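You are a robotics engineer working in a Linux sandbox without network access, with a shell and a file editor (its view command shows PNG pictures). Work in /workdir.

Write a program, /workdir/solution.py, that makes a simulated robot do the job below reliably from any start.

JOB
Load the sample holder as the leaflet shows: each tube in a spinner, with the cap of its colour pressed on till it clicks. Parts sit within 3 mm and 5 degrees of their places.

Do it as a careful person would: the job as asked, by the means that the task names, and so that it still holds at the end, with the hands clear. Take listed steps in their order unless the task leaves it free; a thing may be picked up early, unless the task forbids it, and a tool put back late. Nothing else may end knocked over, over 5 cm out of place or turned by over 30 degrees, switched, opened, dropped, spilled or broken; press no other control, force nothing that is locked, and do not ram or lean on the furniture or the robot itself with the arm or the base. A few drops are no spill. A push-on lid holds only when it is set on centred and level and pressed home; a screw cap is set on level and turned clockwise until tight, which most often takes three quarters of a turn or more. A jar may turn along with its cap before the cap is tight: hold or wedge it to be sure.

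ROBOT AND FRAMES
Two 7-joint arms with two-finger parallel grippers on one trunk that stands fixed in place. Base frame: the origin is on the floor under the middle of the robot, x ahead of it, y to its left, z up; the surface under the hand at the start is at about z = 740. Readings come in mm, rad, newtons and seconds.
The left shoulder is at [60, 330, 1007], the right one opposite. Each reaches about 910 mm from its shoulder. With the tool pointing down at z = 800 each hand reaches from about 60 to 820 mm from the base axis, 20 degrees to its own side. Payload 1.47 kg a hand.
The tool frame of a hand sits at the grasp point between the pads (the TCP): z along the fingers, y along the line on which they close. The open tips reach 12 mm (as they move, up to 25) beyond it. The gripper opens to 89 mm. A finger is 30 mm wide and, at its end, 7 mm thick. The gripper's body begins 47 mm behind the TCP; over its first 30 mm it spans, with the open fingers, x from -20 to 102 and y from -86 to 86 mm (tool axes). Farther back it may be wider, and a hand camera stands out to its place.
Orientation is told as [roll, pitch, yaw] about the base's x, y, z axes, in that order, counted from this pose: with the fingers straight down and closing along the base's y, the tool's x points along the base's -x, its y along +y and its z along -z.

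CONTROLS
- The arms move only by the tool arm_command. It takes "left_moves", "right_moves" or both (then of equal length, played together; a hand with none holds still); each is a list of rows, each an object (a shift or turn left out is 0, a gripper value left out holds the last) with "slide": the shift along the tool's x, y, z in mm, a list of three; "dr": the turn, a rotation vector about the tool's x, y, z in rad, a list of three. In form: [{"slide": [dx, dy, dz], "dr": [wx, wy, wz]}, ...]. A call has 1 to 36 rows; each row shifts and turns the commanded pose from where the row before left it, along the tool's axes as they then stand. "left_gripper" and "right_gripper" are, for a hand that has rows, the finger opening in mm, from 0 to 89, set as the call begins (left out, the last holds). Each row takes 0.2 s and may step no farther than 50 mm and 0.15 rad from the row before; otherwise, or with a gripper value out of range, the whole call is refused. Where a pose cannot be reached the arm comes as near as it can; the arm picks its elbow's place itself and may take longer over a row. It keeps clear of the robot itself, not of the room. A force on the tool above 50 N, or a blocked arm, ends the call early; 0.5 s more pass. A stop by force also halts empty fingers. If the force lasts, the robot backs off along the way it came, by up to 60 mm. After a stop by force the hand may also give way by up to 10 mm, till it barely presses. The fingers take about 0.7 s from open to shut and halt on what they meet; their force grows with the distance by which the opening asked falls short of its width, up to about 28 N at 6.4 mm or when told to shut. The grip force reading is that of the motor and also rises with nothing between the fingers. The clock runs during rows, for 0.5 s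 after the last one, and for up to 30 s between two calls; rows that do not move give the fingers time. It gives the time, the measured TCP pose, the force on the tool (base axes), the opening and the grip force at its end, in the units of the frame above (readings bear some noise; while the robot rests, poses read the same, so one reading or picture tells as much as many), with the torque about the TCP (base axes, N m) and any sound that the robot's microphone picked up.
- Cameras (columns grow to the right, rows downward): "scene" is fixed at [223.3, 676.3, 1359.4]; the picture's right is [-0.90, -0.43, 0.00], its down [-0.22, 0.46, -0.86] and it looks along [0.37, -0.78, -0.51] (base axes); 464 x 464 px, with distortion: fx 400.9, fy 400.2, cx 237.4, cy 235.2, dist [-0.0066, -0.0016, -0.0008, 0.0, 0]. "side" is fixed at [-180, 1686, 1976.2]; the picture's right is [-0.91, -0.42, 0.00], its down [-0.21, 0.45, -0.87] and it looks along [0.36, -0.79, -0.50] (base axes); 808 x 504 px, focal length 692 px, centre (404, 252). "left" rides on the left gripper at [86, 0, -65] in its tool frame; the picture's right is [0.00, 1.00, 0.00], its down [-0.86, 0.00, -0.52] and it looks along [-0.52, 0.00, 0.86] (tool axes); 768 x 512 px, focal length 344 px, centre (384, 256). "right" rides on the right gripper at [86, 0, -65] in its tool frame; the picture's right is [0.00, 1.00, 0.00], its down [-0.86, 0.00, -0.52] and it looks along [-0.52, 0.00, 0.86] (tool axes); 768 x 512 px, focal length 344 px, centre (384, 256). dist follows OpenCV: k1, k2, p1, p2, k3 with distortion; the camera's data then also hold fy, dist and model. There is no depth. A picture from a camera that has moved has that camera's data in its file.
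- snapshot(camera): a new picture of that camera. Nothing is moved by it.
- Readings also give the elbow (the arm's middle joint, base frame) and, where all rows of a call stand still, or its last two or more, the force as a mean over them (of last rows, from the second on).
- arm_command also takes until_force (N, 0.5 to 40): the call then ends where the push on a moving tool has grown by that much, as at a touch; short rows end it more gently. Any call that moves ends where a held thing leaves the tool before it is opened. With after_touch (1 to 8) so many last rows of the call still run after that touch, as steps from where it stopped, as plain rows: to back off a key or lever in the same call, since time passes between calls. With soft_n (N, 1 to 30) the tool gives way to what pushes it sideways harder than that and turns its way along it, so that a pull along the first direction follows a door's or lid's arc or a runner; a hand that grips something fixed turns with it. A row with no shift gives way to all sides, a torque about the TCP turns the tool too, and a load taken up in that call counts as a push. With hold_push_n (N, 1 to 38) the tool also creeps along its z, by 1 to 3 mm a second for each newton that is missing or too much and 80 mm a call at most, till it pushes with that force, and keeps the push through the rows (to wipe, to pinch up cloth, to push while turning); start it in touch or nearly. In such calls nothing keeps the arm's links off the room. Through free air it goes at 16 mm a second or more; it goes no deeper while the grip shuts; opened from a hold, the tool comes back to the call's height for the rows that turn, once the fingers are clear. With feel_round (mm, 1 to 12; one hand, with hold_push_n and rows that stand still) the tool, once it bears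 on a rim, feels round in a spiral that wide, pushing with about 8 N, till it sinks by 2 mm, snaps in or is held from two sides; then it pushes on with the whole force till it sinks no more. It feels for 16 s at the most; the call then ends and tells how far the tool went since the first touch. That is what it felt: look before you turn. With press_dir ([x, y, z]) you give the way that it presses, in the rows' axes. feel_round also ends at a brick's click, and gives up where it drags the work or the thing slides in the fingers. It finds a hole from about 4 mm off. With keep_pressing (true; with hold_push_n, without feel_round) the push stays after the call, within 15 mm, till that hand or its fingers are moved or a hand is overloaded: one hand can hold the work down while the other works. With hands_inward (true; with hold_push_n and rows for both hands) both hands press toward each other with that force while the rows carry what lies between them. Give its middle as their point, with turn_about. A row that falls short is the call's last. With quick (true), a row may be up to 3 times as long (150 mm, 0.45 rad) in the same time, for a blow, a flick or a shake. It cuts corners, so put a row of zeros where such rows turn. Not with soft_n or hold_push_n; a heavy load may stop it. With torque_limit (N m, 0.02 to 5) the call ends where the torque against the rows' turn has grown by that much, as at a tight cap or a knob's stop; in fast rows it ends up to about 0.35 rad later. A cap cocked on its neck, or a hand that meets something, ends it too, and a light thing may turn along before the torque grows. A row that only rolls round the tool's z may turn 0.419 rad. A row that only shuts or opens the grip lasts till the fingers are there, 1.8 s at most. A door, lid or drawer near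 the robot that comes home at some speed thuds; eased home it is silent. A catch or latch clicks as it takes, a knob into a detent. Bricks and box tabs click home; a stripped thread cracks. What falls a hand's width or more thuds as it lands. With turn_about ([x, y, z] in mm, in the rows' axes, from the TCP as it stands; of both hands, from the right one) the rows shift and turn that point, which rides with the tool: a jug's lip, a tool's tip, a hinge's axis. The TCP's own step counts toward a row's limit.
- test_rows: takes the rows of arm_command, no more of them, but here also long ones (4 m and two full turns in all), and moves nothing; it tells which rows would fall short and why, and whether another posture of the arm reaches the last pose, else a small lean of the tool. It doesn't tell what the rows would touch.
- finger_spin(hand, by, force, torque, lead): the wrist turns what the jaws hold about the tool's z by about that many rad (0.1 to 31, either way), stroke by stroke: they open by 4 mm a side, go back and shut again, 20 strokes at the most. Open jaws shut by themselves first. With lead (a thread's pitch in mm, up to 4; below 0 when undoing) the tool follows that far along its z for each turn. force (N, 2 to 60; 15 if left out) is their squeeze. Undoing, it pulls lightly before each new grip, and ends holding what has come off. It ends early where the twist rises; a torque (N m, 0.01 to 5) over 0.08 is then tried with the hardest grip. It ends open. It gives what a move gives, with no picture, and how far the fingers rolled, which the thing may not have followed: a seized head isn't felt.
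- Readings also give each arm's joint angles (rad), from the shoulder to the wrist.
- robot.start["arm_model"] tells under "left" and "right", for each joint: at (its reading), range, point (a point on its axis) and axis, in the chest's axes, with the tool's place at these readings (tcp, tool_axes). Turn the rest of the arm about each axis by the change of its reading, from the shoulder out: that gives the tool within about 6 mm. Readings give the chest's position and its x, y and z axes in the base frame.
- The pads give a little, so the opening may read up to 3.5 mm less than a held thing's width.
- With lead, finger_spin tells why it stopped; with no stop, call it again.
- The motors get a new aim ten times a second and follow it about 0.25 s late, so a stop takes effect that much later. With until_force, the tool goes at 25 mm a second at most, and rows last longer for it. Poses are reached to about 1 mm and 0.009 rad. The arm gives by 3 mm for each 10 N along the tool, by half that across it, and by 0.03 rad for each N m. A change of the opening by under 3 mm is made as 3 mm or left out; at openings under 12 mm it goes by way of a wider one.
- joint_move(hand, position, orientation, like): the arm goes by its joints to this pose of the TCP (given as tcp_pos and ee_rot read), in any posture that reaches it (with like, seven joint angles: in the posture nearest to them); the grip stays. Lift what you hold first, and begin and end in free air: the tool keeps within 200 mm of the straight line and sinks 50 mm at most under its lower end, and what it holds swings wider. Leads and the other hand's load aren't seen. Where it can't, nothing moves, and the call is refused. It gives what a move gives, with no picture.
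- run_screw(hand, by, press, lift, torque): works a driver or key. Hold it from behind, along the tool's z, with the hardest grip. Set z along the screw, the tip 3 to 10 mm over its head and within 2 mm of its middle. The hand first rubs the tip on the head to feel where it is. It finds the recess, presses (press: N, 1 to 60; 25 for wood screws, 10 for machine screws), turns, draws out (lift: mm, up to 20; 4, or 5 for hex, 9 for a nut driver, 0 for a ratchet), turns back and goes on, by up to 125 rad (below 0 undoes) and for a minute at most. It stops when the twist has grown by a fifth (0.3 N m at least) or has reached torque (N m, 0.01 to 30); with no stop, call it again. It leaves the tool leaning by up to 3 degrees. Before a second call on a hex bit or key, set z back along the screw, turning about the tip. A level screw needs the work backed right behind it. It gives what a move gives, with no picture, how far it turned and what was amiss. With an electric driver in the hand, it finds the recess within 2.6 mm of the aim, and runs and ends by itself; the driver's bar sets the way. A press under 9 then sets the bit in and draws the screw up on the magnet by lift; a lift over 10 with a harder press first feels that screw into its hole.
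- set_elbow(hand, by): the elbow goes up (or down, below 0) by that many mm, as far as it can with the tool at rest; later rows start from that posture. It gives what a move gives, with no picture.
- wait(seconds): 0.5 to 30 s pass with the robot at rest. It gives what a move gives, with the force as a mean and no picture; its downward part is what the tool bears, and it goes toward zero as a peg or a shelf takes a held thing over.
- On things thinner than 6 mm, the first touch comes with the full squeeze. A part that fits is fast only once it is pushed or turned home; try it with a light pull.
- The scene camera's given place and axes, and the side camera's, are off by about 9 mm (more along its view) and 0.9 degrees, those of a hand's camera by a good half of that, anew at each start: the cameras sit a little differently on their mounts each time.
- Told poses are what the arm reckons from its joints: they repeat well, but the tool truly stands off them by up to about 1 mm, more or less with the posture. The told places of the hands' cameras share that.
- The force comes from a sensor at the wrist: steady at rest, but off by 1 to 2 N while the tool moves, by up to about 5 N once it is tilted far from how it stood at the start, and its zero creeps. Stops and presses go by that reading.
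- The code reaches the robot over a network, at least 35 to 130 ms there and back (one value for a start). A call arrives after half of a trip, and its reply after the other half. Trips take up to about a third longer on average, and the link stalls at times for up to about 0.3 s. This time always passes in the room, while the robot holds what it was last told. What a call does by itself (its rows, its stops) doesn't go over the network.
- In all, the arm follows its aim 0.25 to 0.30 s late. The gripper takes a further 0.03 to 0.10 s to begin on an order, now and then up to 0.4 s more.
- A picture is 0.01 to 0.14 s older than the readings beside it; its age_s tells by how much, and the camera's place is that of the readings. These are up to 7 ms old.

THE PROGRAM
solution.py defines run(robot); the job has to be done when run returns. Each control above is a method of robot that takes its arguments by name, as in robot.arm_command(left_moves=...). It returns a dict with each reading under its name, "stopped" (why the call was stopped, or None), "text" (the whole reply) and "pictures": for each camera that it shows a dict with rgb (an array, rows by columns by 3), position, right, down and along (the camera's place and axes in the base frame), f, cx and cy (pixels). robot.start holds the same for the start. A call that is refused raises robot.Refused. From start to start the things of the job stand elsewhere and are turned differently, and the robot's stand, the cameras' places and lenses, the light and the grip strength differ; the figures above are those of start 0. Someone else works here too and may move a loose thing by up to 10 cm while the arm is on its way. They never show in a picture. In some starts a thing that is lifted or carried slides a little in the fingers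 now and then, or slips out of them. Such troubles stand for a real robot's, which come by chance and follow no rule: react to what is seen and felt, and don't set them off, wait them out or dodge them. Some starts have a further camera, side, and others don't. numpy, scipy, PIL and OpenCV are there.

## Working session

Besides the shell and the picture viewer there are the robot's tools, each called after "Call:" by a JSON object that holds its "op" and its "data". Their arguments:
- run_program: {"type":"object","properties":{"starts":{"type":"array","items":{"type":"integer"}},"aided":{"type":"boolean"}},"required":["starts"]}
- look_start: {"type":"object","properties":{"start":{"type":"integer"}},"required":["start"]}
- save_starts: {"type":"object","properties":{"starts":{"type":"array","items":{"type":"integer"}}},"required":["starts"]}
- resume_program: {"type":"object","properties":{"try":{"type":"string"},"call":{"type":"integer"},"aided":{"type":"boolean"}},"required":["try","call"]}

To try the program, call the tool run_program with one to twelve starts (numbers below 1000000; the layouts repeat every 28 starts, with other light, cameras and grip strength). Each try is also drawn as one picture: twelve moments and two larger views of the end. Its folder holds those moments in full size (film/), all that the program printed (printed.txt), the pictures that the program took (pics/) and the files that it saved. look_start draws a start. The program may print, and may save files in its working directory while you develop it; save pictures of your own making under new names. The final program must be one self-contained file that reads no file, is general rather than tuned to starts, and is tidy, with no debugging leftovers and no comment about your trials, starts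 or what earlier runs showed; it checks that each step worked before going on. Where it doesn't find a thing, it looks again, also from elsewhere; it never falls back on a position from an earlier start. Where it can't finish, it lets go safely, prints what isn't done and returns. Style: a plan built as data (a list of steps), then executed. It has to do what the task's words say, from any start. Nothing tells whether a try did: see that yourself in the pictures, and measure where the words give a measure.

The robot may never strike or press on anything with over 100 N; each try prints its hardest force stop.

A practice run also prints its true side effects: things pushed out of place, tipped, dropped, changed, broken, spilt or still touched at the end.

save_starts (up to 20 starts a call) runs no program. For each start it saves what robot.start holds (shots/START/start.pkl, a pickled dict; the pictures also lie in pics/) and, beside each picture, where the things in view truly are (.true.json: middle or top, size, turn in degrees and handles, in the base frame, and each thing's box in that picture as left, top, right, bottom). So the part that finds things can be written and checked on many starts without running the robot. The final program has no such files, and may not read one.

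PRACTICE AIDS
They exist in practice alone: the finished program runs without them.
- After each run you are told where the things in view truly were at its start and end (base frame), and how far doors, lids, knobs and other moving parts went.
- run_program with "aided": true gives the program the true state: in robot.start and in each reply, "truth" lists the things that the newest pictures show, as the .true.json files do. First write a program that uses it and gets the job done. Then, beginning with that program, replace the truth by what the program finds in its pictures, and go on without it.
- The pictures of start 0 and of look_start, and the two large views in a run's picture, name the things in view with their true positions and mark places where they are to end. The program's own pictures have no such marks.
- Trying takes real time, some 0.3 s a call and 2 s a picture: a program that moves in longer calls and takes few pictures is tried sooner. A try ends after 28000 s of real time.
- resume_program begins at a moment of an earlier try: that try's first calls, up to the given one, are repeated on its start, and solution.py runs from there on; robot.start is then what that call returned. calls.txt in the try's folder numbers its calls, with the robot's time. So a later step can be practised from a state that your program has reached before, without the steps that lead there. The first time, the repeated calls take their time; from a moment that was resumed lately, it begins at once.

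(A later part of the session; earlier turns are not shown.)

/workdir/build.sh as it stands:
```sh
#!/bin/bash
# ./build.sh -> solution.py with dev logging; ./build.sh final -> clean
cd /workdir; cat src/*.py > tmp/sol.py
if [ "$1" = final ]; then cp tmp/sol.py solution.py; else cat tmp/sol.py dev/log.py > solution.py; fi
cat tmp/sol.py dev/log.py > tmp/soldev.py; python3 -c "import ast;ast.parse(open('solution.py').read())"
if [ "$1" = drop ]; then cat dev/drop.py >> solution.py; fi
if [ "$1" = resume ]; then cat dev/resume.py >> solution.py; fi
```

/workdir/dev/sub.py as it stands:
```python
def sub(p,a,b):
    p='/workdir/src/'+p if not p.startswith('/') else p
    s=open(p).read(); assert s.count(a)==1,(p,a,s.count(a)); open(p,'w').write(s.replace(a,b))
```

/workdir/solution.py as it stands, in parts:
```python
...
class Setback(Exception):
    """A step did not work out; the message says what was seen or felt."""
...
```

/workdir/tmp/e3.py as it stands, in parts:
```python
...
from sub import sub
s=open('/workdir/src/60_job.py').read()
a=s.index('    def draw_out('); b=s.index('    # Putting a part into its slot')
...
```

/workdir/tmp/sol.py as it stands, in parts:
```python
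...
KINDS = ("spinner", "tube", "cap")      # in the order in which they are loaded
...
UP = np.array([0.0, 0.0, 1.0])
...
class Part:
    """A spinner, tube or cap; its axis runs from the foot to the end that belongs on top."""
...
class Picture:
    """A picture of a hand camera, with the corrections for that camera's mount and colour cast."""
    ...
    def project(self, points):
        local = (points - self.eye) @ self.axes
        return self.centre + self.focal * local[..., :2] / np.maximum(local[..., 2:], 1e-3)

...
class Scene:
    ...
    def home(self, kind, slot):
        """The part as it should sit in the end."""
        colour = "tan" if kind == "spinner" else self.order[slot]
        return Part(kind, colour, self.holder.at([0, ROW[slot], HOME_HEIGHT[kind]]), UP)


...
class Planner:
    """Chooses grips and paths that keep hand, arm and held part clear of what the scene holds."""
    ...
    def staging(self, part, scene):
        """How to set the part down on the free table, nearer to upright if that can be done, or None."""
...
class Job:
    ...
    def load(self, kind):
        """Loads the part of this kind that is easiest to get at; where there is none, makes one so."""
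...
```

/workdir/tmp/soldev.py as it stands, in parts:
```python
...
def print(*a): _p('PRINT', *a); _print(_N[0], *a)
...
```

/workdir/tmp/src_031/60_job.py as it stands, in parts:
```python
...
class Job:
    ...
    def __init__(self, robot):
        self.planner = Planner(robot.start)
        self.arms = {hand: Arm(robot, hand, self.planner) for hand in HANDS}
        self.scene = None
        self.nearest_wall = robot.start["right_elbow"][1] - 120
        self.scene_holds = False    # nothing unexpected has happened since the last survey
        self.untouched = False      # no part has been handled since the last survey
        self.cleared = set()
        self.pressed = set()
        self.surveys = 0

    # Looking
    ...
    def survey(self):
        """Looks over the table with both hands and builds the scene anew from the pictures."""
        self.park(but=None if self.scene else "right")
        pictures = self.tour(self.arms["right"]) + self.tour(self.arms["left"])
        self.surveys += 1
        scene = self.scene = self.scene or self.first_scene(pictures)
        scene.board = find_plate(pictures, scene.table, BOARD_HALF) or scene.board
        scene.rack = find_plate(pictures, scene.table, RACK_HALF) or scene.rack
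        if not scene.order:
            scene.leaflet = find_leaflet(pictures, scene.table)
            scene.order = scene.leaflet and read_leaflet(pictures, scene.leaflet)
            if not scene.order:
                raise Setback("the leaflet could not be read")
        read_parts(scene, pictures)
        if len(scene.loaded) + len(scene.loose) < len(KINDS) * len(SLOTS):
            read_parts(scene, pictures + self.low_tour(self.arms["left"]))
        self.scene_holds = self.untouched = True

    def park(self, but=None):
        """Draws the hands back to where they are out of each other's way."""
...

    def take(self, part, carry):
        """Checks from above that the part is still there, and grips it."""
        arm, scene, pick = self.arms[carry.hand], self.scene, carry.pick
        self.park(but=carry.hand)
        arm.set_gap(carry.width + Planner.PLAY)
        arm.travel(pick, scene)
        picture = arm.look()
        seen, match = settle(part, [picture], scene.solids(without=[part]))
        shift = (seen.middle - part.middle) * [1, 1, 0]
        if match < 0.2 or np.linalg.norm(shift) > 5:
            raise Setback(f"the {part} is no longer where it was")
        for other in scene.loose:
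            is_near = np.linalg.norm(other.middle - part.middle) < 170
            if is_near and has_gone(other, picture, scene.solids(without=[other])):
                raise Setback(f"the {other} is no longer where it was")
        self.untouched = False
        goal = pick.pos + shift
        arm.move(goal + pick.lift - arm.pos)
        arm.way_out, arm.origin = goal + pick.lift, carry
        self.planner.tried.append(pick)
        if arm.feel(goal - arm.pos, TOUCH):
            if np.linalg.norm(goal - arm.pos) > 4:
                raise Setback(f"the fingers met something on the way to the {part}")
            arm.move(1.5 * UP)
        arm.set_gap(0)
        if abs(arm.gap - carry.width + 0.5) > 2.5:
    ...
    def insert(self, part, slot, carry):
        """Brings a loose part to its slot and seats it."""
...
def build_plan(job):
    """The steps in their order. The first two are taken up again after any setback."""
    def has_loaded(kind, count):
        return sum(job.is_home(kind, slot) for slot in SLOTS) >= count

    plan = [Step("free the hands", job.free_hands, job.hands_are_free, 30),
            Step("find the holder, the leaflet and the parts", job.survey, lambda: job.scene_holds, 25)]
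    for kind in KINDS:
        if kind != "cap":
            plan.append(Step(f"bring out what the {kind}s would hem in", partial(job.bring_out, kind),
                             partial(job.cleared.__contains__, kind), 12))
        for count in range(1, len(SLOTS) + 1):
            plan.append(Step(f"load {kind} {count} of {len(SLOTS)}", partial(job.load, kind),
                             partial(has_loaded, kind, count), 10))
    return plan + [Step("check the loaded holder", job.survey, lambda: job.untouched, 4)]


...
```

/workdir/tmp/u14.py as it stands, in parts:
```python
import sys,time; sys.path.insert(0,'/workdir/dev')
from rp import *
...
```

```bash
cd /workdir && python3 - <<'EOF'
import sys; sys.path.insert(0,'/workdir/dev')
from sub import sub
sub('60_job.py','''        self.scene_holds = self.untouched = True
''','''        self.scene_holds = self.untouched = True
        self.cleared.clear()
''')
sub('60_job.py','''        self.cleared = set()
        self.pressed = set()
''','''        self.cleared = set()        # the kinds that would hem in no part of this scene
        self.pressed = set()        # the slots whose caps have been pressed home
''')
sub('60_job.py','partial(job.cleared.__contains__, kind), 12))','partial(job.cleared.__contains__, kind), 45))')
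sub('60_job.py','partial(has_loaded, kind, count), 10))','partial(has_loaded, kind, count), 14))')
sub('60_job.py','''    """The steps in their order. The first two are taken up again after any setback."""''','''    """The steps in their order. A setback undoes the goals of the first ones, which are then taken up again."""''')
EOF
./build.sh drop; python3 dev/lint.py; grep -n "cleared" solution.py
```

```text
unused run 1896
unused local outcomes _hand
nodoc ['run', '__init__', '__init__', '__init__', '__init__', '__init__', 'outcomes']
1511:        self.cleared = set()        # the kinds that would hem in no part of this scene
1572:        self.cleared.clear()
1830:            self.cleared.add(kind)
1877:                             partial(job.cleared.__contains__, kind), 45))
```

Call:
{"op": "run_program", "data": {"starts": [22,3,9,15,18,21], "aided": false}}

```text
start 22: the program ran to its end; ended at 1937 s after 1159 calls; force stops 0; side effects: none; picture: runs/033_start22/film.png
truly, at the start (base frame, mm): spinner middle [666.0, -173.0, 779.0], turned -174.0 degrees; spinner middle [706.0, -357.0, 767.0], turned -6.0 degrees; spinner middle [571.0, -9.0, 767.0], turned -139.0 degrees; spinner middle [796.0, 84.0, 767.0], turned -175.0 degrees; red sample tube middle [693.0, 211.0, 841.0], turned -87.0 degrees; yellow sample tube middle [589.0, 205.0, 841.0], turned -87.0 degrees; blue sample tube middle [745.0, 214.0, 841.0], turned -87.0 degrees; green sample tube middle [641.0, 208.0, 841.0], turned -87.0 degrees; red cap middle [611.0, 56.0, 747.0], turned -155.0 degrees; yellow cap middle [740.0, -314.0, 747.0], turned -71.0 degrees; blue cap middle [558.0, -244.0, 759.0], turned 120.0 degrees; green cap middle [630.0, -124.0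, 747.0], turned -62.0 degrees; spinner board middle [601.0, -235.0, 757.0], turned -81.0 degrees; tube holder middle [667.0, 209.0, 766.0], turned -87.0 degrees; thumb nut middle [590.0, 460.0, 767.0], turned -90.0 degrees; thumb nut middle [655.0, 460.0, 767.0], turned -90.0 degrees
truly, at the end (base frame, mm): spinner middle [695.0, 16.0, 816.0], turned -175.0 degrees; spinner middle [695.0, -36.0, 816.0], turned 90.0 degrees; spinner middle [695.0, 68.0, 816.0], turned -10.0 degrees; spinner middle [695.0, -88.0, 816.0], turned 2.0 degrees; red sample tube middle [695.0, 68.0, 841.0], turned -102.0 degrees; yellow sample tube middle [695.0, 15.0, 841.0], turned -114.0 degrees; blue sample tube middle [694.0, -36.0, 841.0], turned -118.0 degrees; green sample tube middle [694.0, -88.0, 841.0], turned -86.0 degrees; red cap middle [696.0, 68.0, 927.0], turned -115.0 degrees; yellow cap middle [695.0, 15.0, 926.0], turned -64.0 degrees; blue cap middle [694.0, -36.0, 926.0], turned 93.0 degrees; green cap middle [695.0, -88.0, 927.0], turned 137.0 degrees; thumb nut middle [590.0, 460.0, 767.0], turned -90.0 degrees; spinner board middle [601.0, -235.0, 757.0], turned -81.0 degrees
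66 load spinner 1 of 4: the spinner was let fall
161 load spinner 2 of 4: the spinner was let fall
254 load spinner 3 of 4: the spinner was let fall
375 load spinner 4 of 4: the spinner was let fall
622 load cap 1 of 4: the blue cap was let fall
723 load cap 2 of 4: the red cap was let fall
829 load cap 3 of 4: the green cap was let fall
993 load cap 4 of 4: the yellow cap was let fall
1159 done: the holder is loaded
calls 1159 cpu 263

start 3: the program ran to its end; ended at 2882 s after 1706 calls; force stops 0; side effects: none; picture: runs/033_start3/film.png
truly, at the start (base frame, mm): spinner middle [730.0, 19.0, 767.0], turned -149.0 degrees; spinner middle [722.0, -94.0, 767.0], turned 157.0 degrees; spinner middle [563.0, 40.0, 767.0], turned -38.0 degrees; spinner middle [738.0, -149.0, 767.0], turned 52.0 degrees; red sample tube middle [672.0, 263.0, 841.0], turned -89.0 degrees; yellow sample tube middle [568.0, 261.0, 841.0], turned -89.0 degrees; blue sample tube middle [724.0, 263.0, 841.0], turned -89.0 degrees; green sample tube middle [620.0, 262.0, 841.0], turned -89.0 degrees; red cap middle [585.0, -87.0, 747.0], turned 17.0 degrees; yellow cap middle [487.0, -255.0, 747.0], turned -60.0 degrees; blue cap middle [657.0, -107.0, 747.0], turned 78.0 degrees; green cap middle [764.0, -232.0, 747.0], turned -67.0 degrees; thumb nut middle [540.0, 570.0, 767.0], turned -90.0 degrees; thumb nut middle [540.0, 510.0, 767.0], turned -90.0 degrees; thumb nut middle [605.0, 570.0, 767.0], turned -90.0 degrees; thumb nut middle [605.0, 510.0, 767.0], turned -90.0 degrees
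truly, at the end (base frame, mm): spinner middle [645.0, -38.0, 816.0], turned 74.0 degrees; spinner middle [645.0, 14.0, 816.0], turned -112.0 degrees; spinner middle [644.0, 66.0, 816.0], turned -180.0 degrees; spinner middle [645.0, 118.0, 816.0], turned -1.0 degrees; red sample tube middle [645.0, 119.0, 841.0], turned -92.0 degrees; yellow sample tube middle [644.0, 66.0, 841.0], turned 0.0 degrees; blue sample tube middle [645.0, 14.0, 841.0], turned -104.0 degrees; green sample tube middle [644.0, -38.0, 841.0], turned -44.0 degrees; red cap middle [644.0, 119.0, 927.0], turned 37.0 degrees; yellow cap middle [644.0, 66.0, 926.0], turned -134.0 degrees; blue cap middle [645.0, 14.0, 926.0], turned 39.0 degrees; green cap middle [644.0, -38.0, 926.0], turned -44.0 degrees; thumb nut middle [540.0, 510.0, 767.0], turned -90.0 degrees; thumb nut middle [540.0, 570.0, 767.0], turned -90.0 degrees
61 bring out what the spinners would hem in: the fingers met something on the way to the green cap
132 bring out what the spinners would hem in: the green cap was let fall
202 bring out what the spinners would hem in: the spinner was let fall
311 bring out what the spinners would hem in: the green cap slipped out of the fingers
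379 bring out what the spinners would hem in: the green cap slipped out of the fingers
557 load spinner 2 of 4: the spinner was let fall
627 bring out what the spinners would hem in: the spinner slipped out of the fingers
762 load spinner 3 of 4: the spinner was let fall
905 load spinner 4 of 4: the spinner was let fall
996 bring out what the spinners would hem in: the spinner slipped out of the fingers
1063 bring out what the spinners would hem in: the spinner slipped out of the fingers
1331 load cap 2 of 4: the yellow cap was let fall
1455 load cap 3 of 4: the red cap was let fall
1563 load cap 4 of 4: the blue cap was let fall
1706 done: the holder is loaded
calls 1706 cpu 506

start 9: the program ran to its end; ended at 2396 s after 1499 calls; force stops 0; side effects: none; picture: runs/033_start9/film.png
truly, at the start (base frame, mm): spinner middle [505.0, 20.0, 767.0], turned -94.0 degrees; spinner middle [749.0, -387.0, 767.0], turned 50.0 degrees; spinner middle [477.0, -370.0, 767.0], turned -126.0 degrees; spinner middle [495.0, -26.0, 767.0], turned -117.0 degrees; red sample tube middle [705.0, 158.0, 841.0], turned -87.0 degrees; yellow sample tube middle [601.0, 153.0, 841.0], turned -87.0 degrees; blue sample tube middle [757.0, 160.0, 841.0], turned -87.0 degrees; green sample tube middle [653.0, 156.0, 841.0], turned -87.0 degrees; red cap middle [547.0, -65.0, 747.0], turned -107.0 degrees; yellow cap middle [592.0, -145.0, 747.0], turned -156.0 degrees; green cap middle [545.0, -382.0, 747.0], turned 153.0 degrees; spinner board middle [532.0, -229.0, 757.0], turned -115.0 degrees; red gasket middle [550.0, 840.0, 769.0], turned -90.0 degrees; thumb nut middle [540.0, 470.0, 767.0], turned -90.0 degrees; thumb nut middle [605.0, 470.0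, 767.0], turned -90.0 degrees; parts board middle [615.0, 840.0, 755.0], turned -90.0 degrees
truly, at the end (base frame, mm): spinner middle [645.0, -138.0, 816.0], turned 57.0 degrees; spinner middle [646.0, -86.0, 816.0], turned -59.0 degrees; spinner middle [645.0, 18.0, 816.0], turned 48.0 degrees; spinner middle [645.0, -34.0, 816.0], turned 171.0 degrees; red sample tube middle [646.0, 18.0, 841.0], turned -102.0 degrees; yellow sample tube middle [645.0, -34.0, 841.0], turned -102.0 degrees; blue sample tube middle [645.0, -86.0, 841.0], turned -117.0 degrees; green sample tube middle [645.0, -138.0, 841.0], turned -133.0 degrees; red cap middle [646.0, 18.0, 926.0], turned 26.0 degrees; yellow cap middle [645.0, -34.0, 926.0], turned 155.0 degrees; green cap middle [645.0, -137.0, 927.0], turned -92.0 degrees; thumb nut middle [540.0, 410.0, 767.0], turned -90.0 degrees; thumb nut middle [540.0, 470.0, 767.0], turned -90.0 degrees; spinner board middle [532.0, -229.0, 757.0], turned -115.0 degrees; thumb nut middle [605.0, 410.0, 767.0], turned -90.0 degrees; thumb nut middle [605.0, 470.0, 767.0], turned -90.0 degrees
66 load spinner 1 of 4: the spinner was let fall
182 load spinner 2 of 4: the spinner was let fall
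298 load spinner 3 of 4: the spinner was let fall
366 bring out what the spinners would hem in: the red cap was let fall
454 load spinner 3 of 4: the spinner was let fall
670 bring out what the tubes would hem in: the yellow cap was let fall
969 load cap 3 of 4: the green cap was let fall
1053 load cap 3 of 4: the fingers shut to 19 mm, not on the green cap
1122 bring out what the spinners would hem in: the green cap slipped out of the fingers
1265 load cap 4 of 4: the blue cap was let fall
1331 load cap 4 of 4: the fingers met something on the way to the blue cap
1499 done: the holder is loaded
calls 1499 cpu 328

start 15: the program ran to its end; ended at 1922 s after 1204 calls; force stops 0; side effects: none; picture: runs/033_start15/film.png
truly, at the start (base frame, mm): spinner middle [777.0, -89.0, 767.0], turned -109.0 degrees; spinner middle [608.0, -256.0, 767.0], turned 40.0 degrees; spinner middle [554.0, 99.0, 767.0], turned 56.0 degrees; spinner middle [569.0, 31.0, 767.0], turned -127.0 degrees; red sample tube middle [689.0, 294.0, 841.0], turned -53.0 degrees; yellow sample tube middle [607.0, 231.0, 841.0], turned -53.0 degrees; blue sample tube middle [730.0, 326.0, 841.0], turned -53.0 degrees; green sample tube middle [648.0, 262.0, 841.0], turned -53.0 degrees; red cap middle [566.0, -284.0, 747.0], turned -11.0 degrees; yellow cap middle [647.0, 73.0, 747.0], turned -137.0 degrees; blue cap middle [688.0, -110.0, 747.0], turned 103.0 degrees; green cap middle [506.0, -263.0, 747.0], turned 110.0 degrees; spinner board middle [665.0, -180.0, 757.0], turned -90.0 degrees; thumb nut middle [590.0, 510.0, 767.0], turned -90.0 degrees; tube holder middle [669.0, 278.0, 766.0], turned -53.0 degrees; thumb nut middle [655.0, 510.0, 767.0],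 turned -90.0 degrees
truly, at the end (base frame, mm): spinner middle [695.0, -38.0, 816.0], turned -114.0 degrees; spinner middle [695.0, 14.0, 816.0], turned 162.0 degrees; spinner middle [695.0, 118.0, 816.0], turned -36.0 degrees; spinner middle [695.0, 66.0, 816.0], turned 147.0 degrees; red sample tube middle [695.0, 118.0, 841.0], turned -66.0 degrees; yellow sample tube middle [694.0, 66.0, 841.0], turned 83.0 degrees; blue sample tube middle [694.0, 14.0, 841.0], turned -67.0 degrees; green sample tube middle [695.0, -38.0, 841.0], turned 8.0 degrees; red cap middle [696.0, 119.0, 927.0], turned 86.0 degrees; yellow cap middle [694.0, 66.0, 926.0], turned 30.0 degrees; blue cap middle [694.0, 14.0, 926.0], turned 142.0 degrees; green cap middle [696.0, -38.0, 927.0], turned -147.0 degrees; thumb nut middle [590.0, 510.0, 767.0], turned -90.0 degrees
67 load spinner 1 of 4: the spinner was let fall
186 load spinner 2 of 4: the spinner was let fall
322 load spinner 3 of 4: the spinner was let fall
417 load spinner 4 of 4: the spinner was let fall
632 load cap 1 of 4: the green cap was let fall
728 load cap 2 of 4: the red cap was let fall
823 load cap 3 of 4: the fingers shut to 0 mm, not on the blue cap
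895 load cap 3 of 4: the blue cap was let fall
1038 load cap 4 of 4: the yellow cap was let fall
1204 done: the holder is loaded
calls 1204 cpu 276

start 18: the program ran to its end; ended at 2083 s after 1240 calls; force stops 0; side effects: none; picture: runs/033_start18/film.png
truly, at the start (base frame, mm): spinner middle [619.0, -149.0, 767.0], turned 174.0 degrees; spinner middle [650.0, -316.0, 767.0], turned -112.0 degrees; spinner middle [748.0, -29.0, 767.0], turned -80.0 degrees; spinner middle [719.0, -187.0, 779.0], turned 105.0 degrees; red sample tube middle [673.0, 233.0, 841.0], turned -86.0 degrees; yellow sample tube middle [569.0, 226.0, 841.0], turned -86.0 degrees; blue sample tube middle [725.0, 236.0, 841.0], turned -86.0 degrees; green sample tube middle [621.0, 230.0, 841.0], turned -86.0 degrees; red cap middle [634.0, -74.0, 747.0], turned 154.0 degrees; yellow cap middle [495.0, -230.0, 747.0], turned -71.0 degrees; blue cap middle [537.0, -275.0, 747.0], turned -174.0 degrees; green cap middle [565.0, -21.0, 747.0], turned 11.0 degrees; spinner board middle [672.0, -237.0, 757.0], turned -88.0 degrees; tube holder middle [647.0, 231.0, 766.0], turned -86.0 degrees
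truly, at the end (base frame, mm): spinner middle [695.0, 16.0, 816.0], turned -116.0 degrees; spinner middle [694.0, -36.0, 816.0], turned 31.0 degrees; spinner middle [695.0, 68.0, 816.0], turned 82.0 degrees; spinner middle [695.0, -88.0, 816.0], turned 91.0 degrees; red sample tube middle [695.0, 68.0, 841.0], turned -100.0 degrees; yellow sample tube middle [695.0, 16.0, 841.0], turned -116.0 degrees; blue sample tube middle [695.0, -36.0, 841.0], turned -116.0 degrees; green sample tube middle [694.0, -87.0, 841.0], turned -86.0 degrees; red cap middle [695.0, 68.0, 927.0], turned -113.0 degrees; yellow cap middle [695.0, 16.0, 926.0], turned 61.0 degrees; blue cap middle [695.0, -36.0, 927.0], turned 61.0 degrees; green cap middle [784.0, -6.0, 747.0], turned 162.0 degrees; thumb nut middle [590.0, 460.0, 767.0], turned -90.0 degrees
67 bring out what the spinners would hem in: the spinner was let fall
203 load spinner 2 of 4: the spinner was let fall
343 load spinner 3 of 4: the spinner was let fall
481 load spinner 4 of 4: the spinner was let fall
711 load cap 1 of 4: the yellow cap was let fall
808 load cap 2 of 4: the blue cap slipped out of the fingers
931 load cap 3 of 4: the green cap was let fall
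1001 load cap 3 of 4: the red cap was let fall
1130 load cap 4 of 4: no cap that the hands can reach is in view
1186 load cap 4 of 4: no cap that the hands can reach is in view

During handling of the above exception, another exception occurred:

Traceback (most recent call last):
  File "solution.py", line 1961, in run
    try: _run(_Rec(robot))
         ~~~~^^^^^^^^^^^^^
  File "solution.py", line 1899, in run
    execute(plan, job)
    ~~~~~~~^^^^^^^^^^^
  File "solution.py", line 1890, in execute
    step.action()
    ~~~~~~~~~~~^^
  File "solution.py", line 2012, in _load2
    if _MISS[0] >= 3: raise RuntimeError('gave up: ' + str(e))
                      ^^^^^^^^^^^^^^^^^^^^^^^^^^^^^^^^^^^^^^^^
RuntimeError: gave up: no cap that the hands can reach is in view

calls 1240 cpu 318

start 21: the program ran to its end; ended at 3344 s after 1961 calls; force stops 0; side effects: none; picture: runs/033_start21/film.png
truly, at the start (base frame, mm): spinner middle [533.0, -107.0, 767.0], turned 52.0 degrees; spinner middle [562.0, 0.0, 767.0], turned -94.0 degrees; spinner middle [445.0, -365.0, 767.0], turned -58.0 degrees; spinner middle [538.0, -180.0, 767.0], turned 83.0 degrees; red sample tube middle [617.0, 140.0, 841.0], turned -76.0 degrees; yellow sample tube middle [516.0, 115.0, 841.0], turned -76.0 degrees; blue sample tube middle [668.0, 152.0, 841.0], turned -76.0 degrees; green sample tube middle [567.0, 127.0, 841.0], turned -76.0 degrees; red cap middle [622.0, -216.0, 747.0], turned 29.0 degrees; yellow cap middle [695.0, -136.0, 747.0], turned 155.0 degrees; blue cap middle [717.0, -406.0, 747.0], turned -156.0 degrees; green cap middle [500.0, -185.0, 747.0], turned 147.0 degrees; spinner board middle [567.0, -292.0, 757.0], turned -90.0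 degrees; tube holder middle [592.0, 133.0, 766.0], turned -76.0 degrees
truly, at the end (base frame, mm): spinner middle [533.0, -107.0, 767.0], turned 52.0 degrees; spinner middle [562.0, 0.0, 767.0], turned -94.0 degrees; spinner middle [445.0, -365.0, 767.0], turned -58.0 degrees; spinner middle [538.0, -180.0, 767.0], turned 83.0 degrees; red sample tube middle [617.0, 140.0, 841.0], turned -76.0 degrees; yellow sample tube middle [516.0, 115.0, 841.0], turned -76.0 degrees; blue sample tube middle [668.0, 152.0, 841.0], turned -76.0 degrees; green sample tube middle [567.0, 127.0, 841.0], turned -76.0 degrees; red cap middle [622.0, -216.0, 747.0], turned 29.0 degrees; yellow cap middle [695.0, -136.0, 747.0], turned 149.0 degrees; blue cap middle [717.0, -406.0, 747.0], turned -156.0 degrees; green cap middle [500.0, -185.0, 747.0], turned 147.0 degrees; thumb nut middle [540.0, 410.0, 767.0], turned -90.0 degrees; thumb nut middle [540.0, 470.0, 767.0], turned -90.0 degrees; spinner board middle [567.0, -292.0, 757.0], turned -90.0 degrees; thumb nut middle [605.0, 410.0, 767.0], turned -90.0 degrees
 where it was
508 bring out what the spinners would hem in: the yellow cap is no longer where it was
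571 bring out what the spinners would hem in: the yellow cap is no longer where it was
634 bring out what the spinners would hem in: the yellow cap is no longer where it was
697 bring out what the spinners would hem in: the yellow cap is no longer where it was
760 bring out what the spinners would hem in: the yellow cap is no longer where it was
823 bring out what the spinners would hem in: the yellow cap is no longer where it was
886 bring out what the spinners would hem in: the yellow cap is no longer where it was
949 bring out what the spinners would hem in: the yellow cap is no longer where it was
1012 bring out what the spinners would hem in: the yellow cap is no longer where it was
1075 bring out what the spinners would hem in: the yellow cap is no longer where it was
1138 bring out what the spinners would hem in: the yellow cap is no longer where it was
1201 bring out what the spinners would hem in: the yellow cap is no longer where it was
1264 bring out what the spinners would hem in: the yellow cap is no longer where it was
1327 bring out what the spinners would hem in: the yellow cap is no longer where it was
1390 bring out what the spinners would hem in: the yellow cap is no longer where it was
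1453 bring out what the spinners would hem in: the yellow cap is no longer where it was
1516 bring out what the spinners would hem in: the yellow cap is no longer where it was
1579 bring out what the spinners would hem in: the yellow cap is no longer where it was
1642 bring out what the spinners would hem in: the yellow cap is no longer where it was
1705 bring out what the spinners would hem in: the yellow cap is no longer where it was
1768 bring out what the spinners would hem in: the yellow cap is no longer where it was
1831 bring out what the spinners would hem in: the yellow cap is no longer where it was
1894 bring out what the spinners would hem in: the yellow cap is no longer where it was
1957 bring out what the spinners would hem in: the yellow cap is no longer where it was
1961 not done: find the holder, the leaflet and the parts; bring out what the spinners would hem in; load spinner 1 of 4; load spinner 2 of 4; load spinner 3 of 4; load spinner 4 of 4; bring out what the tubes would hem in; load tube 1 of 4; load tube 2 of 4; load tube 3 of 4; load tube 4 of 4; load cap 1 of 4; load cap 2 of 4; load cap 3 of 4; load cap 4 of 4
calls 1961 cpu 818
```

```bash
cd /workdir; cut -c1-220 runs/033_start21/log.txt | head -24; ls runs | grep -E "start(21|49|77|133)$"; for r in $(ls runs | grep -E "start(21|49|77|133)$"); do echo $r; grep -E -A3 "TAKE yellow cap" runs/$r/log.txt | head -4 | cut -c1-160; done
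```

```text
  53 SURVEY loaded  loose ['rt617,140', 'yt516,115', 'bt667,153', 'gt566,128', 'ts446,-364', 'ts538,-179', 'ts562,1', 'ts533,-106', 'rc623,-215t180', 'yc695,-135', 'bc718,-405', 'gc501,-184']
  53 STAGE to [430. -75. 748.] t0
  53 TAKE yellow cap [ 695. -135.  748.] t0 r 2.3 w15 y-180 p0 -> y-165 p0
  60   settle [-0.26 -0.47  0.03] m0.97 
  62   feel 61 4.0N False pos [ 704.1 -135.3  766.2] F [ 0.2  0.  -0.1] gap 22.9
  65   grip [ 0.07 -0.29  0.02] t0.0 m0.35 
  66 DROP yellow cap [ 695. -135.  809.]
  67 PRINT bring out what the spinners would hem in: the yellow cap was let fall
 123 SURVEY loaded  loose ['rt617,140', 'yt516,115', 'bt667,153', 'gt566,128', 'ts446,-364', 'ts533,-106', 'ts538,-179', 'ts562,1', 'rc623,-215t179', 'yc695,-135', 'bc718,-404', 'gc500,-184']
 123 STAGE to [430. -75. 748.] t0
 123 TAKE yellow cap [ 695. -135.  748.] t0 r 3.6 w15 y-0 p0 -> y-0 p0
 130   settle [0. 0. 0.] m0.00 
 130 PRINT bring out what the spinners would hem in: the yellow cap is no longer where it was
 186 SURVEY loaded  loose ['rt617,140', 'yt516,115', 'bt667,153', 'gt566,128', 'ts533,-106', 'ts538,-179', 'ts562,1', 'ts446,-364', 'rc623,-215t180', 'yc695,-135', 'bc718,-405', 'gc500,-184']
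 186 STAGE to [430. -75. 748.] t0
 186 TAKE yellow cap [ 695. -135.  748.] t0 r 3.7 w15 y-0 p0 -> y-0 p0
 193   settle [0. 0. 0.] m0.00 
 193 PRINT bring out what the spinners would hem in: the yellow cap is no longer where it was
 249 SURVEY loaded  loose ['rt617,140', 'yt516,115', 'bt667,153', 'gt566,128', 'ts446,-364', 'ts538,-179', 'ts562,1', 'ts533,-106', 'rc623,-215t180', 'yc695,-135', 'bc718,-405', 'gc500,-184']
 249 STAGE to [430. -75. 748.] t0
 249 TAKE yellow cap [ 695. -135.  748.] t0 r 3.6 w15 y-0 p0 -> y-0 p0
 256   settle [0. 0. 0.] m0.00 
 256 PRINT bring out what the spinners would hem in: the yellow cap is no longer where it was
 312 SURVEY loaded  loose ['rt617,141', 'yt516,115', 'bt667,153', 'gt566,128', 'ts446,-364', 'ts533,-106', 'ts538,-179', 'ts562,1', 'rc623,-215t179', 'yc695,-135', 'bc718,-404', 'gc500,-184']
011_start21
019_start49
020_start77
022_start133
033_start21
011_start21
019_start49
020_start77
  37 TAKE yellow cap [ 695. -137.  748.] t0 r 2.3 w15 y-180 p0 -> y-165 p0
  43   settle [0.05 0.05 0.04] m0.97 err [-0.3 -0.6  0.9] tt 0
  45   feel 60 4.0N False pos [ 703.2 -137.4  766.1] F [-0.4 -0.2  0.3] gap 22.8
  47   grip [-0.07 -0.89  0.  ] t0.0 m0.57 err [-0.4 -0.5 -0.1] tt 0
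022_start133
  37 TAKE yellow cap [ 696. -136.  748.] t0 r 2.3 w15 y-180 p0 -> y-165 p0
  43   settle [-0.02  0.2   0.03] m0.96 
  45   feel 59 4.0N False pos [ 704.2 -135.6  768. ] F [0.2 0.2 0.2] gap 22.8
  47   grip [ 0.14 -0.    0.01] t0.0 m0.54 
033_start21
  53 TAKE yellow cap [ 695. -135.  748.] t0 r 2.3 w15 y-180 p0 -> y-165 p0
  60   settle [-0.26 -0.47  0.03] m0.97 
  62   feel 61 4.0N False pos [ 704.1 -135.3  766.2] F [ 0.2  0.  -0.1] gap 22.9
  65   grip [ 0.07 -0.29  0.02] t0.0 m0.35 grep: runs/011_start21/log.txt: No such file or directory
grep: runs/019_start49/log.txt: No such file or directory
```

```bash
cd /workdir && ls runs/033_start21/pics | grep -E "^1[23]" | tr '\n' ' '; cat > tmp/u15.py <<'EOF'
import sys,time,glob; sys.path.insert(0,'/workdir/dev'); sys.path.insert(0,'/workdir/tmp')
import pickle, numpy as np
from sol import *
n=int(sys.argv[1]); sc=pickle.load(open(f'tmp/scene{n}.pkl','rb')); pl=Planner(pickle.load(open(f'shots/{n}/start.pkl','rb')))
print(n,sc.holder.origin,sc.leaflet.origin)
for dy in (120,70,20,-30,-80,-130):
    row=''
    for dx in (50,70,90,110):
        part=Part('cap','red',sc.holder.origin+[dx,dy,0],UP); sc.loose=[part]; ch='x'
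        for name,kinds in (('T',KINDS[:2]),('s',KINDS[:1]),('e',())):
            sc.loaded={(k,s):sc.home(k,s) for s in range(4) for k in kinds}
            if pl.staging(part,sc): ch=name; break
        row+=' '+ch
    print(f'{dy:5d}',row,flush=True)
EOF
(timeout 550 python3 tmp/u15.py 18 > tmp/a.txt & timeout 550 python3 tmp/u15.py 0 > tmp/b.txt; wait); cat tmp/a.txt tmp/b.txt
```

```text
1200_right.json 1200_right.png 1208_right.json 1208_right.png 120_left.json 120_left.png 1211_right.json 1211_right.png 1214_right.json 1214_right.png 1217_right.json 1217_right.png 1220_right.json 1220_right.png 1223_right.json 1223_right.png 1226_right.json 1226_right.png 1229_right.json 1229_right.png 1234_left.json 1234_left.png 1237_left.json 1237_left.png 123_left.json 123_left.png 1240_left.json 1240_left.png 1243_left.json 1243_left.png 1246_left.json 1246_left.png 1249_left.json 1249_left.png 1252_left.json 1252_left.png 1255_left.json 1255_left.png 1264_right.json 1264_right.png 1272_right.json 1272_right.png 1275_right.json 1275_right.png 1278_right.json 1278_right.png 127_left.json 127_left.png 1281_right.json 1281_right.png 1284_right.json 1284_right.png 1287_right.json 1287_right.png 1290_right.json 1290_right.png 1293_right.json 1293_right.png 1298_left.json 1298_left.png 1301_left.json 1301_left.png 1304_left.json 1304_left.png 1307_left.json 1307_left.png 130_left.json 130_left.png 1310_left.json 1310_left.png 1313_left.json 1313_left.png 1316_left.json 1316_left.png 1319_left.json 1319_left.png 1328_right.json 1328_right.png 1336_right.json 1336_right.png 1339_right.json 1339_right.png 133_left.json 133_left.png 1342_right.json 1342_right.png 1345_right.json 1345_right.png 1348_right.json 1348_right.png 1351_right.json 1351_right.png 1354_right.json 1354_right.png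 1357_right.json 1357_right.png 1362_left.json 1362_left.png 1365_left.json 1365_left.png 1368_left.json 1368_left.png 1371_left.json 1371_left.png 1374_left.json 1374_left.png 1377_left.json 1377_left.png 137_left.json 137_left.png 1380_left.json 1380_left.png 1383_left.json 1383_left.png 1391_right.json 1391_right.png 18 [694.54644349  -9.38651768 740.        ] [ 822. -144.  740.]
  120  T T T T
   70  e e s T
   20  e e x T
  -30  e e x T
  -80  e e T T
 -130  T T T T
0 [646.02460866  40.46356146 740.        ] [790. -42. 740.]
  120  T T T T
   70  T T T T
   20  s T T T
  -30  e e T T
  -80  T T T T
 -130  T T T T
```

View /workdir/runs/033_start21/pics/130_right.png

```text
The path /workdir/runs/033_start21/pics/130_right.png does not exist. Please provide a valid path.
```

```bash
cd /workdir && cat > tmp/u16.py <<'EOF'
import sys; sys.path.insert(0,'/workdir/dev')
from rp import *
start,log=pickle.load(open('runs/033_start21/rec.pkl','rb'))
n,a,r=log[129]; v=r['pictures'][a['camera']]; last=log[128][2]; h=a['camera']
p=Picture(dict(v,rgb=cv2.imdecode(v['rgb'],1)),h,np.array(last[h+'_tcp_pos']),np.eye(3),23)
im=p.rgb.copy(); cv2.circle(im,tuple(p.project(np.array([695,-135,748.])).astype(int).tolist()),14,(255,0,255),1)
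cv2.imwrite('tmp/o.png',im[...,::-1])
EOF
python3 tmp/u16.py
```

```text
(no output)
```

View /workdir/tmp/o.png

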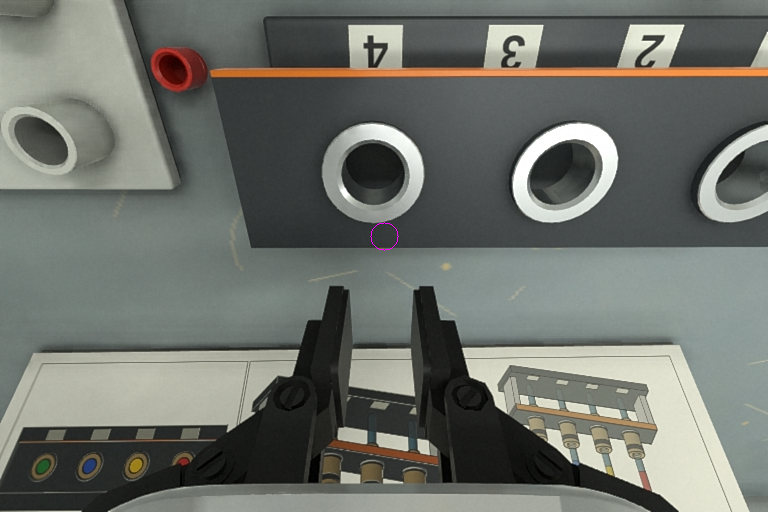

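```bash
cd /workdir && python3 - <<'EOF'
import sys; sys.path.insert(0,'/workdir/dev')
from sub import sub
sub('60_job.py','''        shift = (seen.middle - part.middle) * [1, 1, 0]
        if match < 0.2 or np.linalg.norm(shift) > 5:
            raise Setback(f"the {part} is no longer where it was")
''','''        if match < 0.2 or np.hypot(*(seen.middle - part.middle)[:2]) > 5:
            self.doubt(part)
            seen = part
''')
sub('60_job.py','''                raise Setback(f"the {other} is no longer where it was")
''','''                self.doubt(other)
''')
sub('60_job.py','''        goal = pick.pos + shift
''','''        goal = pick.pos + (seen.middle - part.middle) * [1, 1, 0]
''')
sub('60_job.py','''    def take(self, part, carry):
''','''    def doubt(self, part):
        """Calls for a new survey. A part that this finds at the same place again is only hidden from the hand."""
        if all(np.linalg.norm(part.middle - place) > 5 for place in self.doubted):
            self.doubted.append(part.middle)
            raise Setback(f"the {part} is not seen where it was")

    def take(self, part, carry):
''')
sub('60_job.py','''        self.surveys = 0
''','''        self.doubted = []           # the places at which a part has been missed
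        self.surveys = 0
''')
EOF
./build.sh drop; python3 dev/lint.py; grep -n "doubt" solution.py; du -sh runs; df -h . | tail -1
```

```text
unused run 1903
unused local outcomes _hand
nodoc ['run', '__init__', '__init__', '__init__', '__init__', '__init__', 'outcomes']
1513:        self.doubted = []           # the places at which a part has been missed
1586:    def doubt(self, part):
1588:        if all(np.linalg.norm(part.middle - place) > 5 for place in self.doubted):
1589:            self.doubted.append(part.middle)
1601:            self.doubt(part)
1606:                self.doubt(other)
16G	runs
/dev/vda        252G   18G   64G  22% /
```

```bash
cd /workdir && ls && cat build.sh && wc -l src/*
```

```text
build.sh
dev
pics
runs
shots
solution.py
src
start0
tmp
#!/bin/bash
# ./build.sh -> solution.py with dev logging; ./build.sh final -> clean
cd /workdir; cat src/*.py > tmp/sol.py
if [ "$1" = final ]; then cp tmp/sol.py solution.py; else cat tmp/sol.py dev/log.py > solution.py; fi
cat tmp/sol.py dev/log.py > tmp/soldev.py; python3 -c "import ast;ast.parse(open('solution.py').read())"
if [ "$1" = drop ]; then cat dev/drop.py >> solution.py; fi
if [ "$1" = resume ]; then cat dev/resume.py >> solution.py; fi
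   59 src/00_head.py
  195 src/10_things.py
  167 src/20_picture.py
   99 src/22_calib.py
  202 src/24_find.py
   62 src/26_scene.py
   82 src/28_watch.py
   81 src/30_kin.py
  408 src/40_plan.py
  130 src/50_arms.py
  424 src/60_job.py
 1909 total
```

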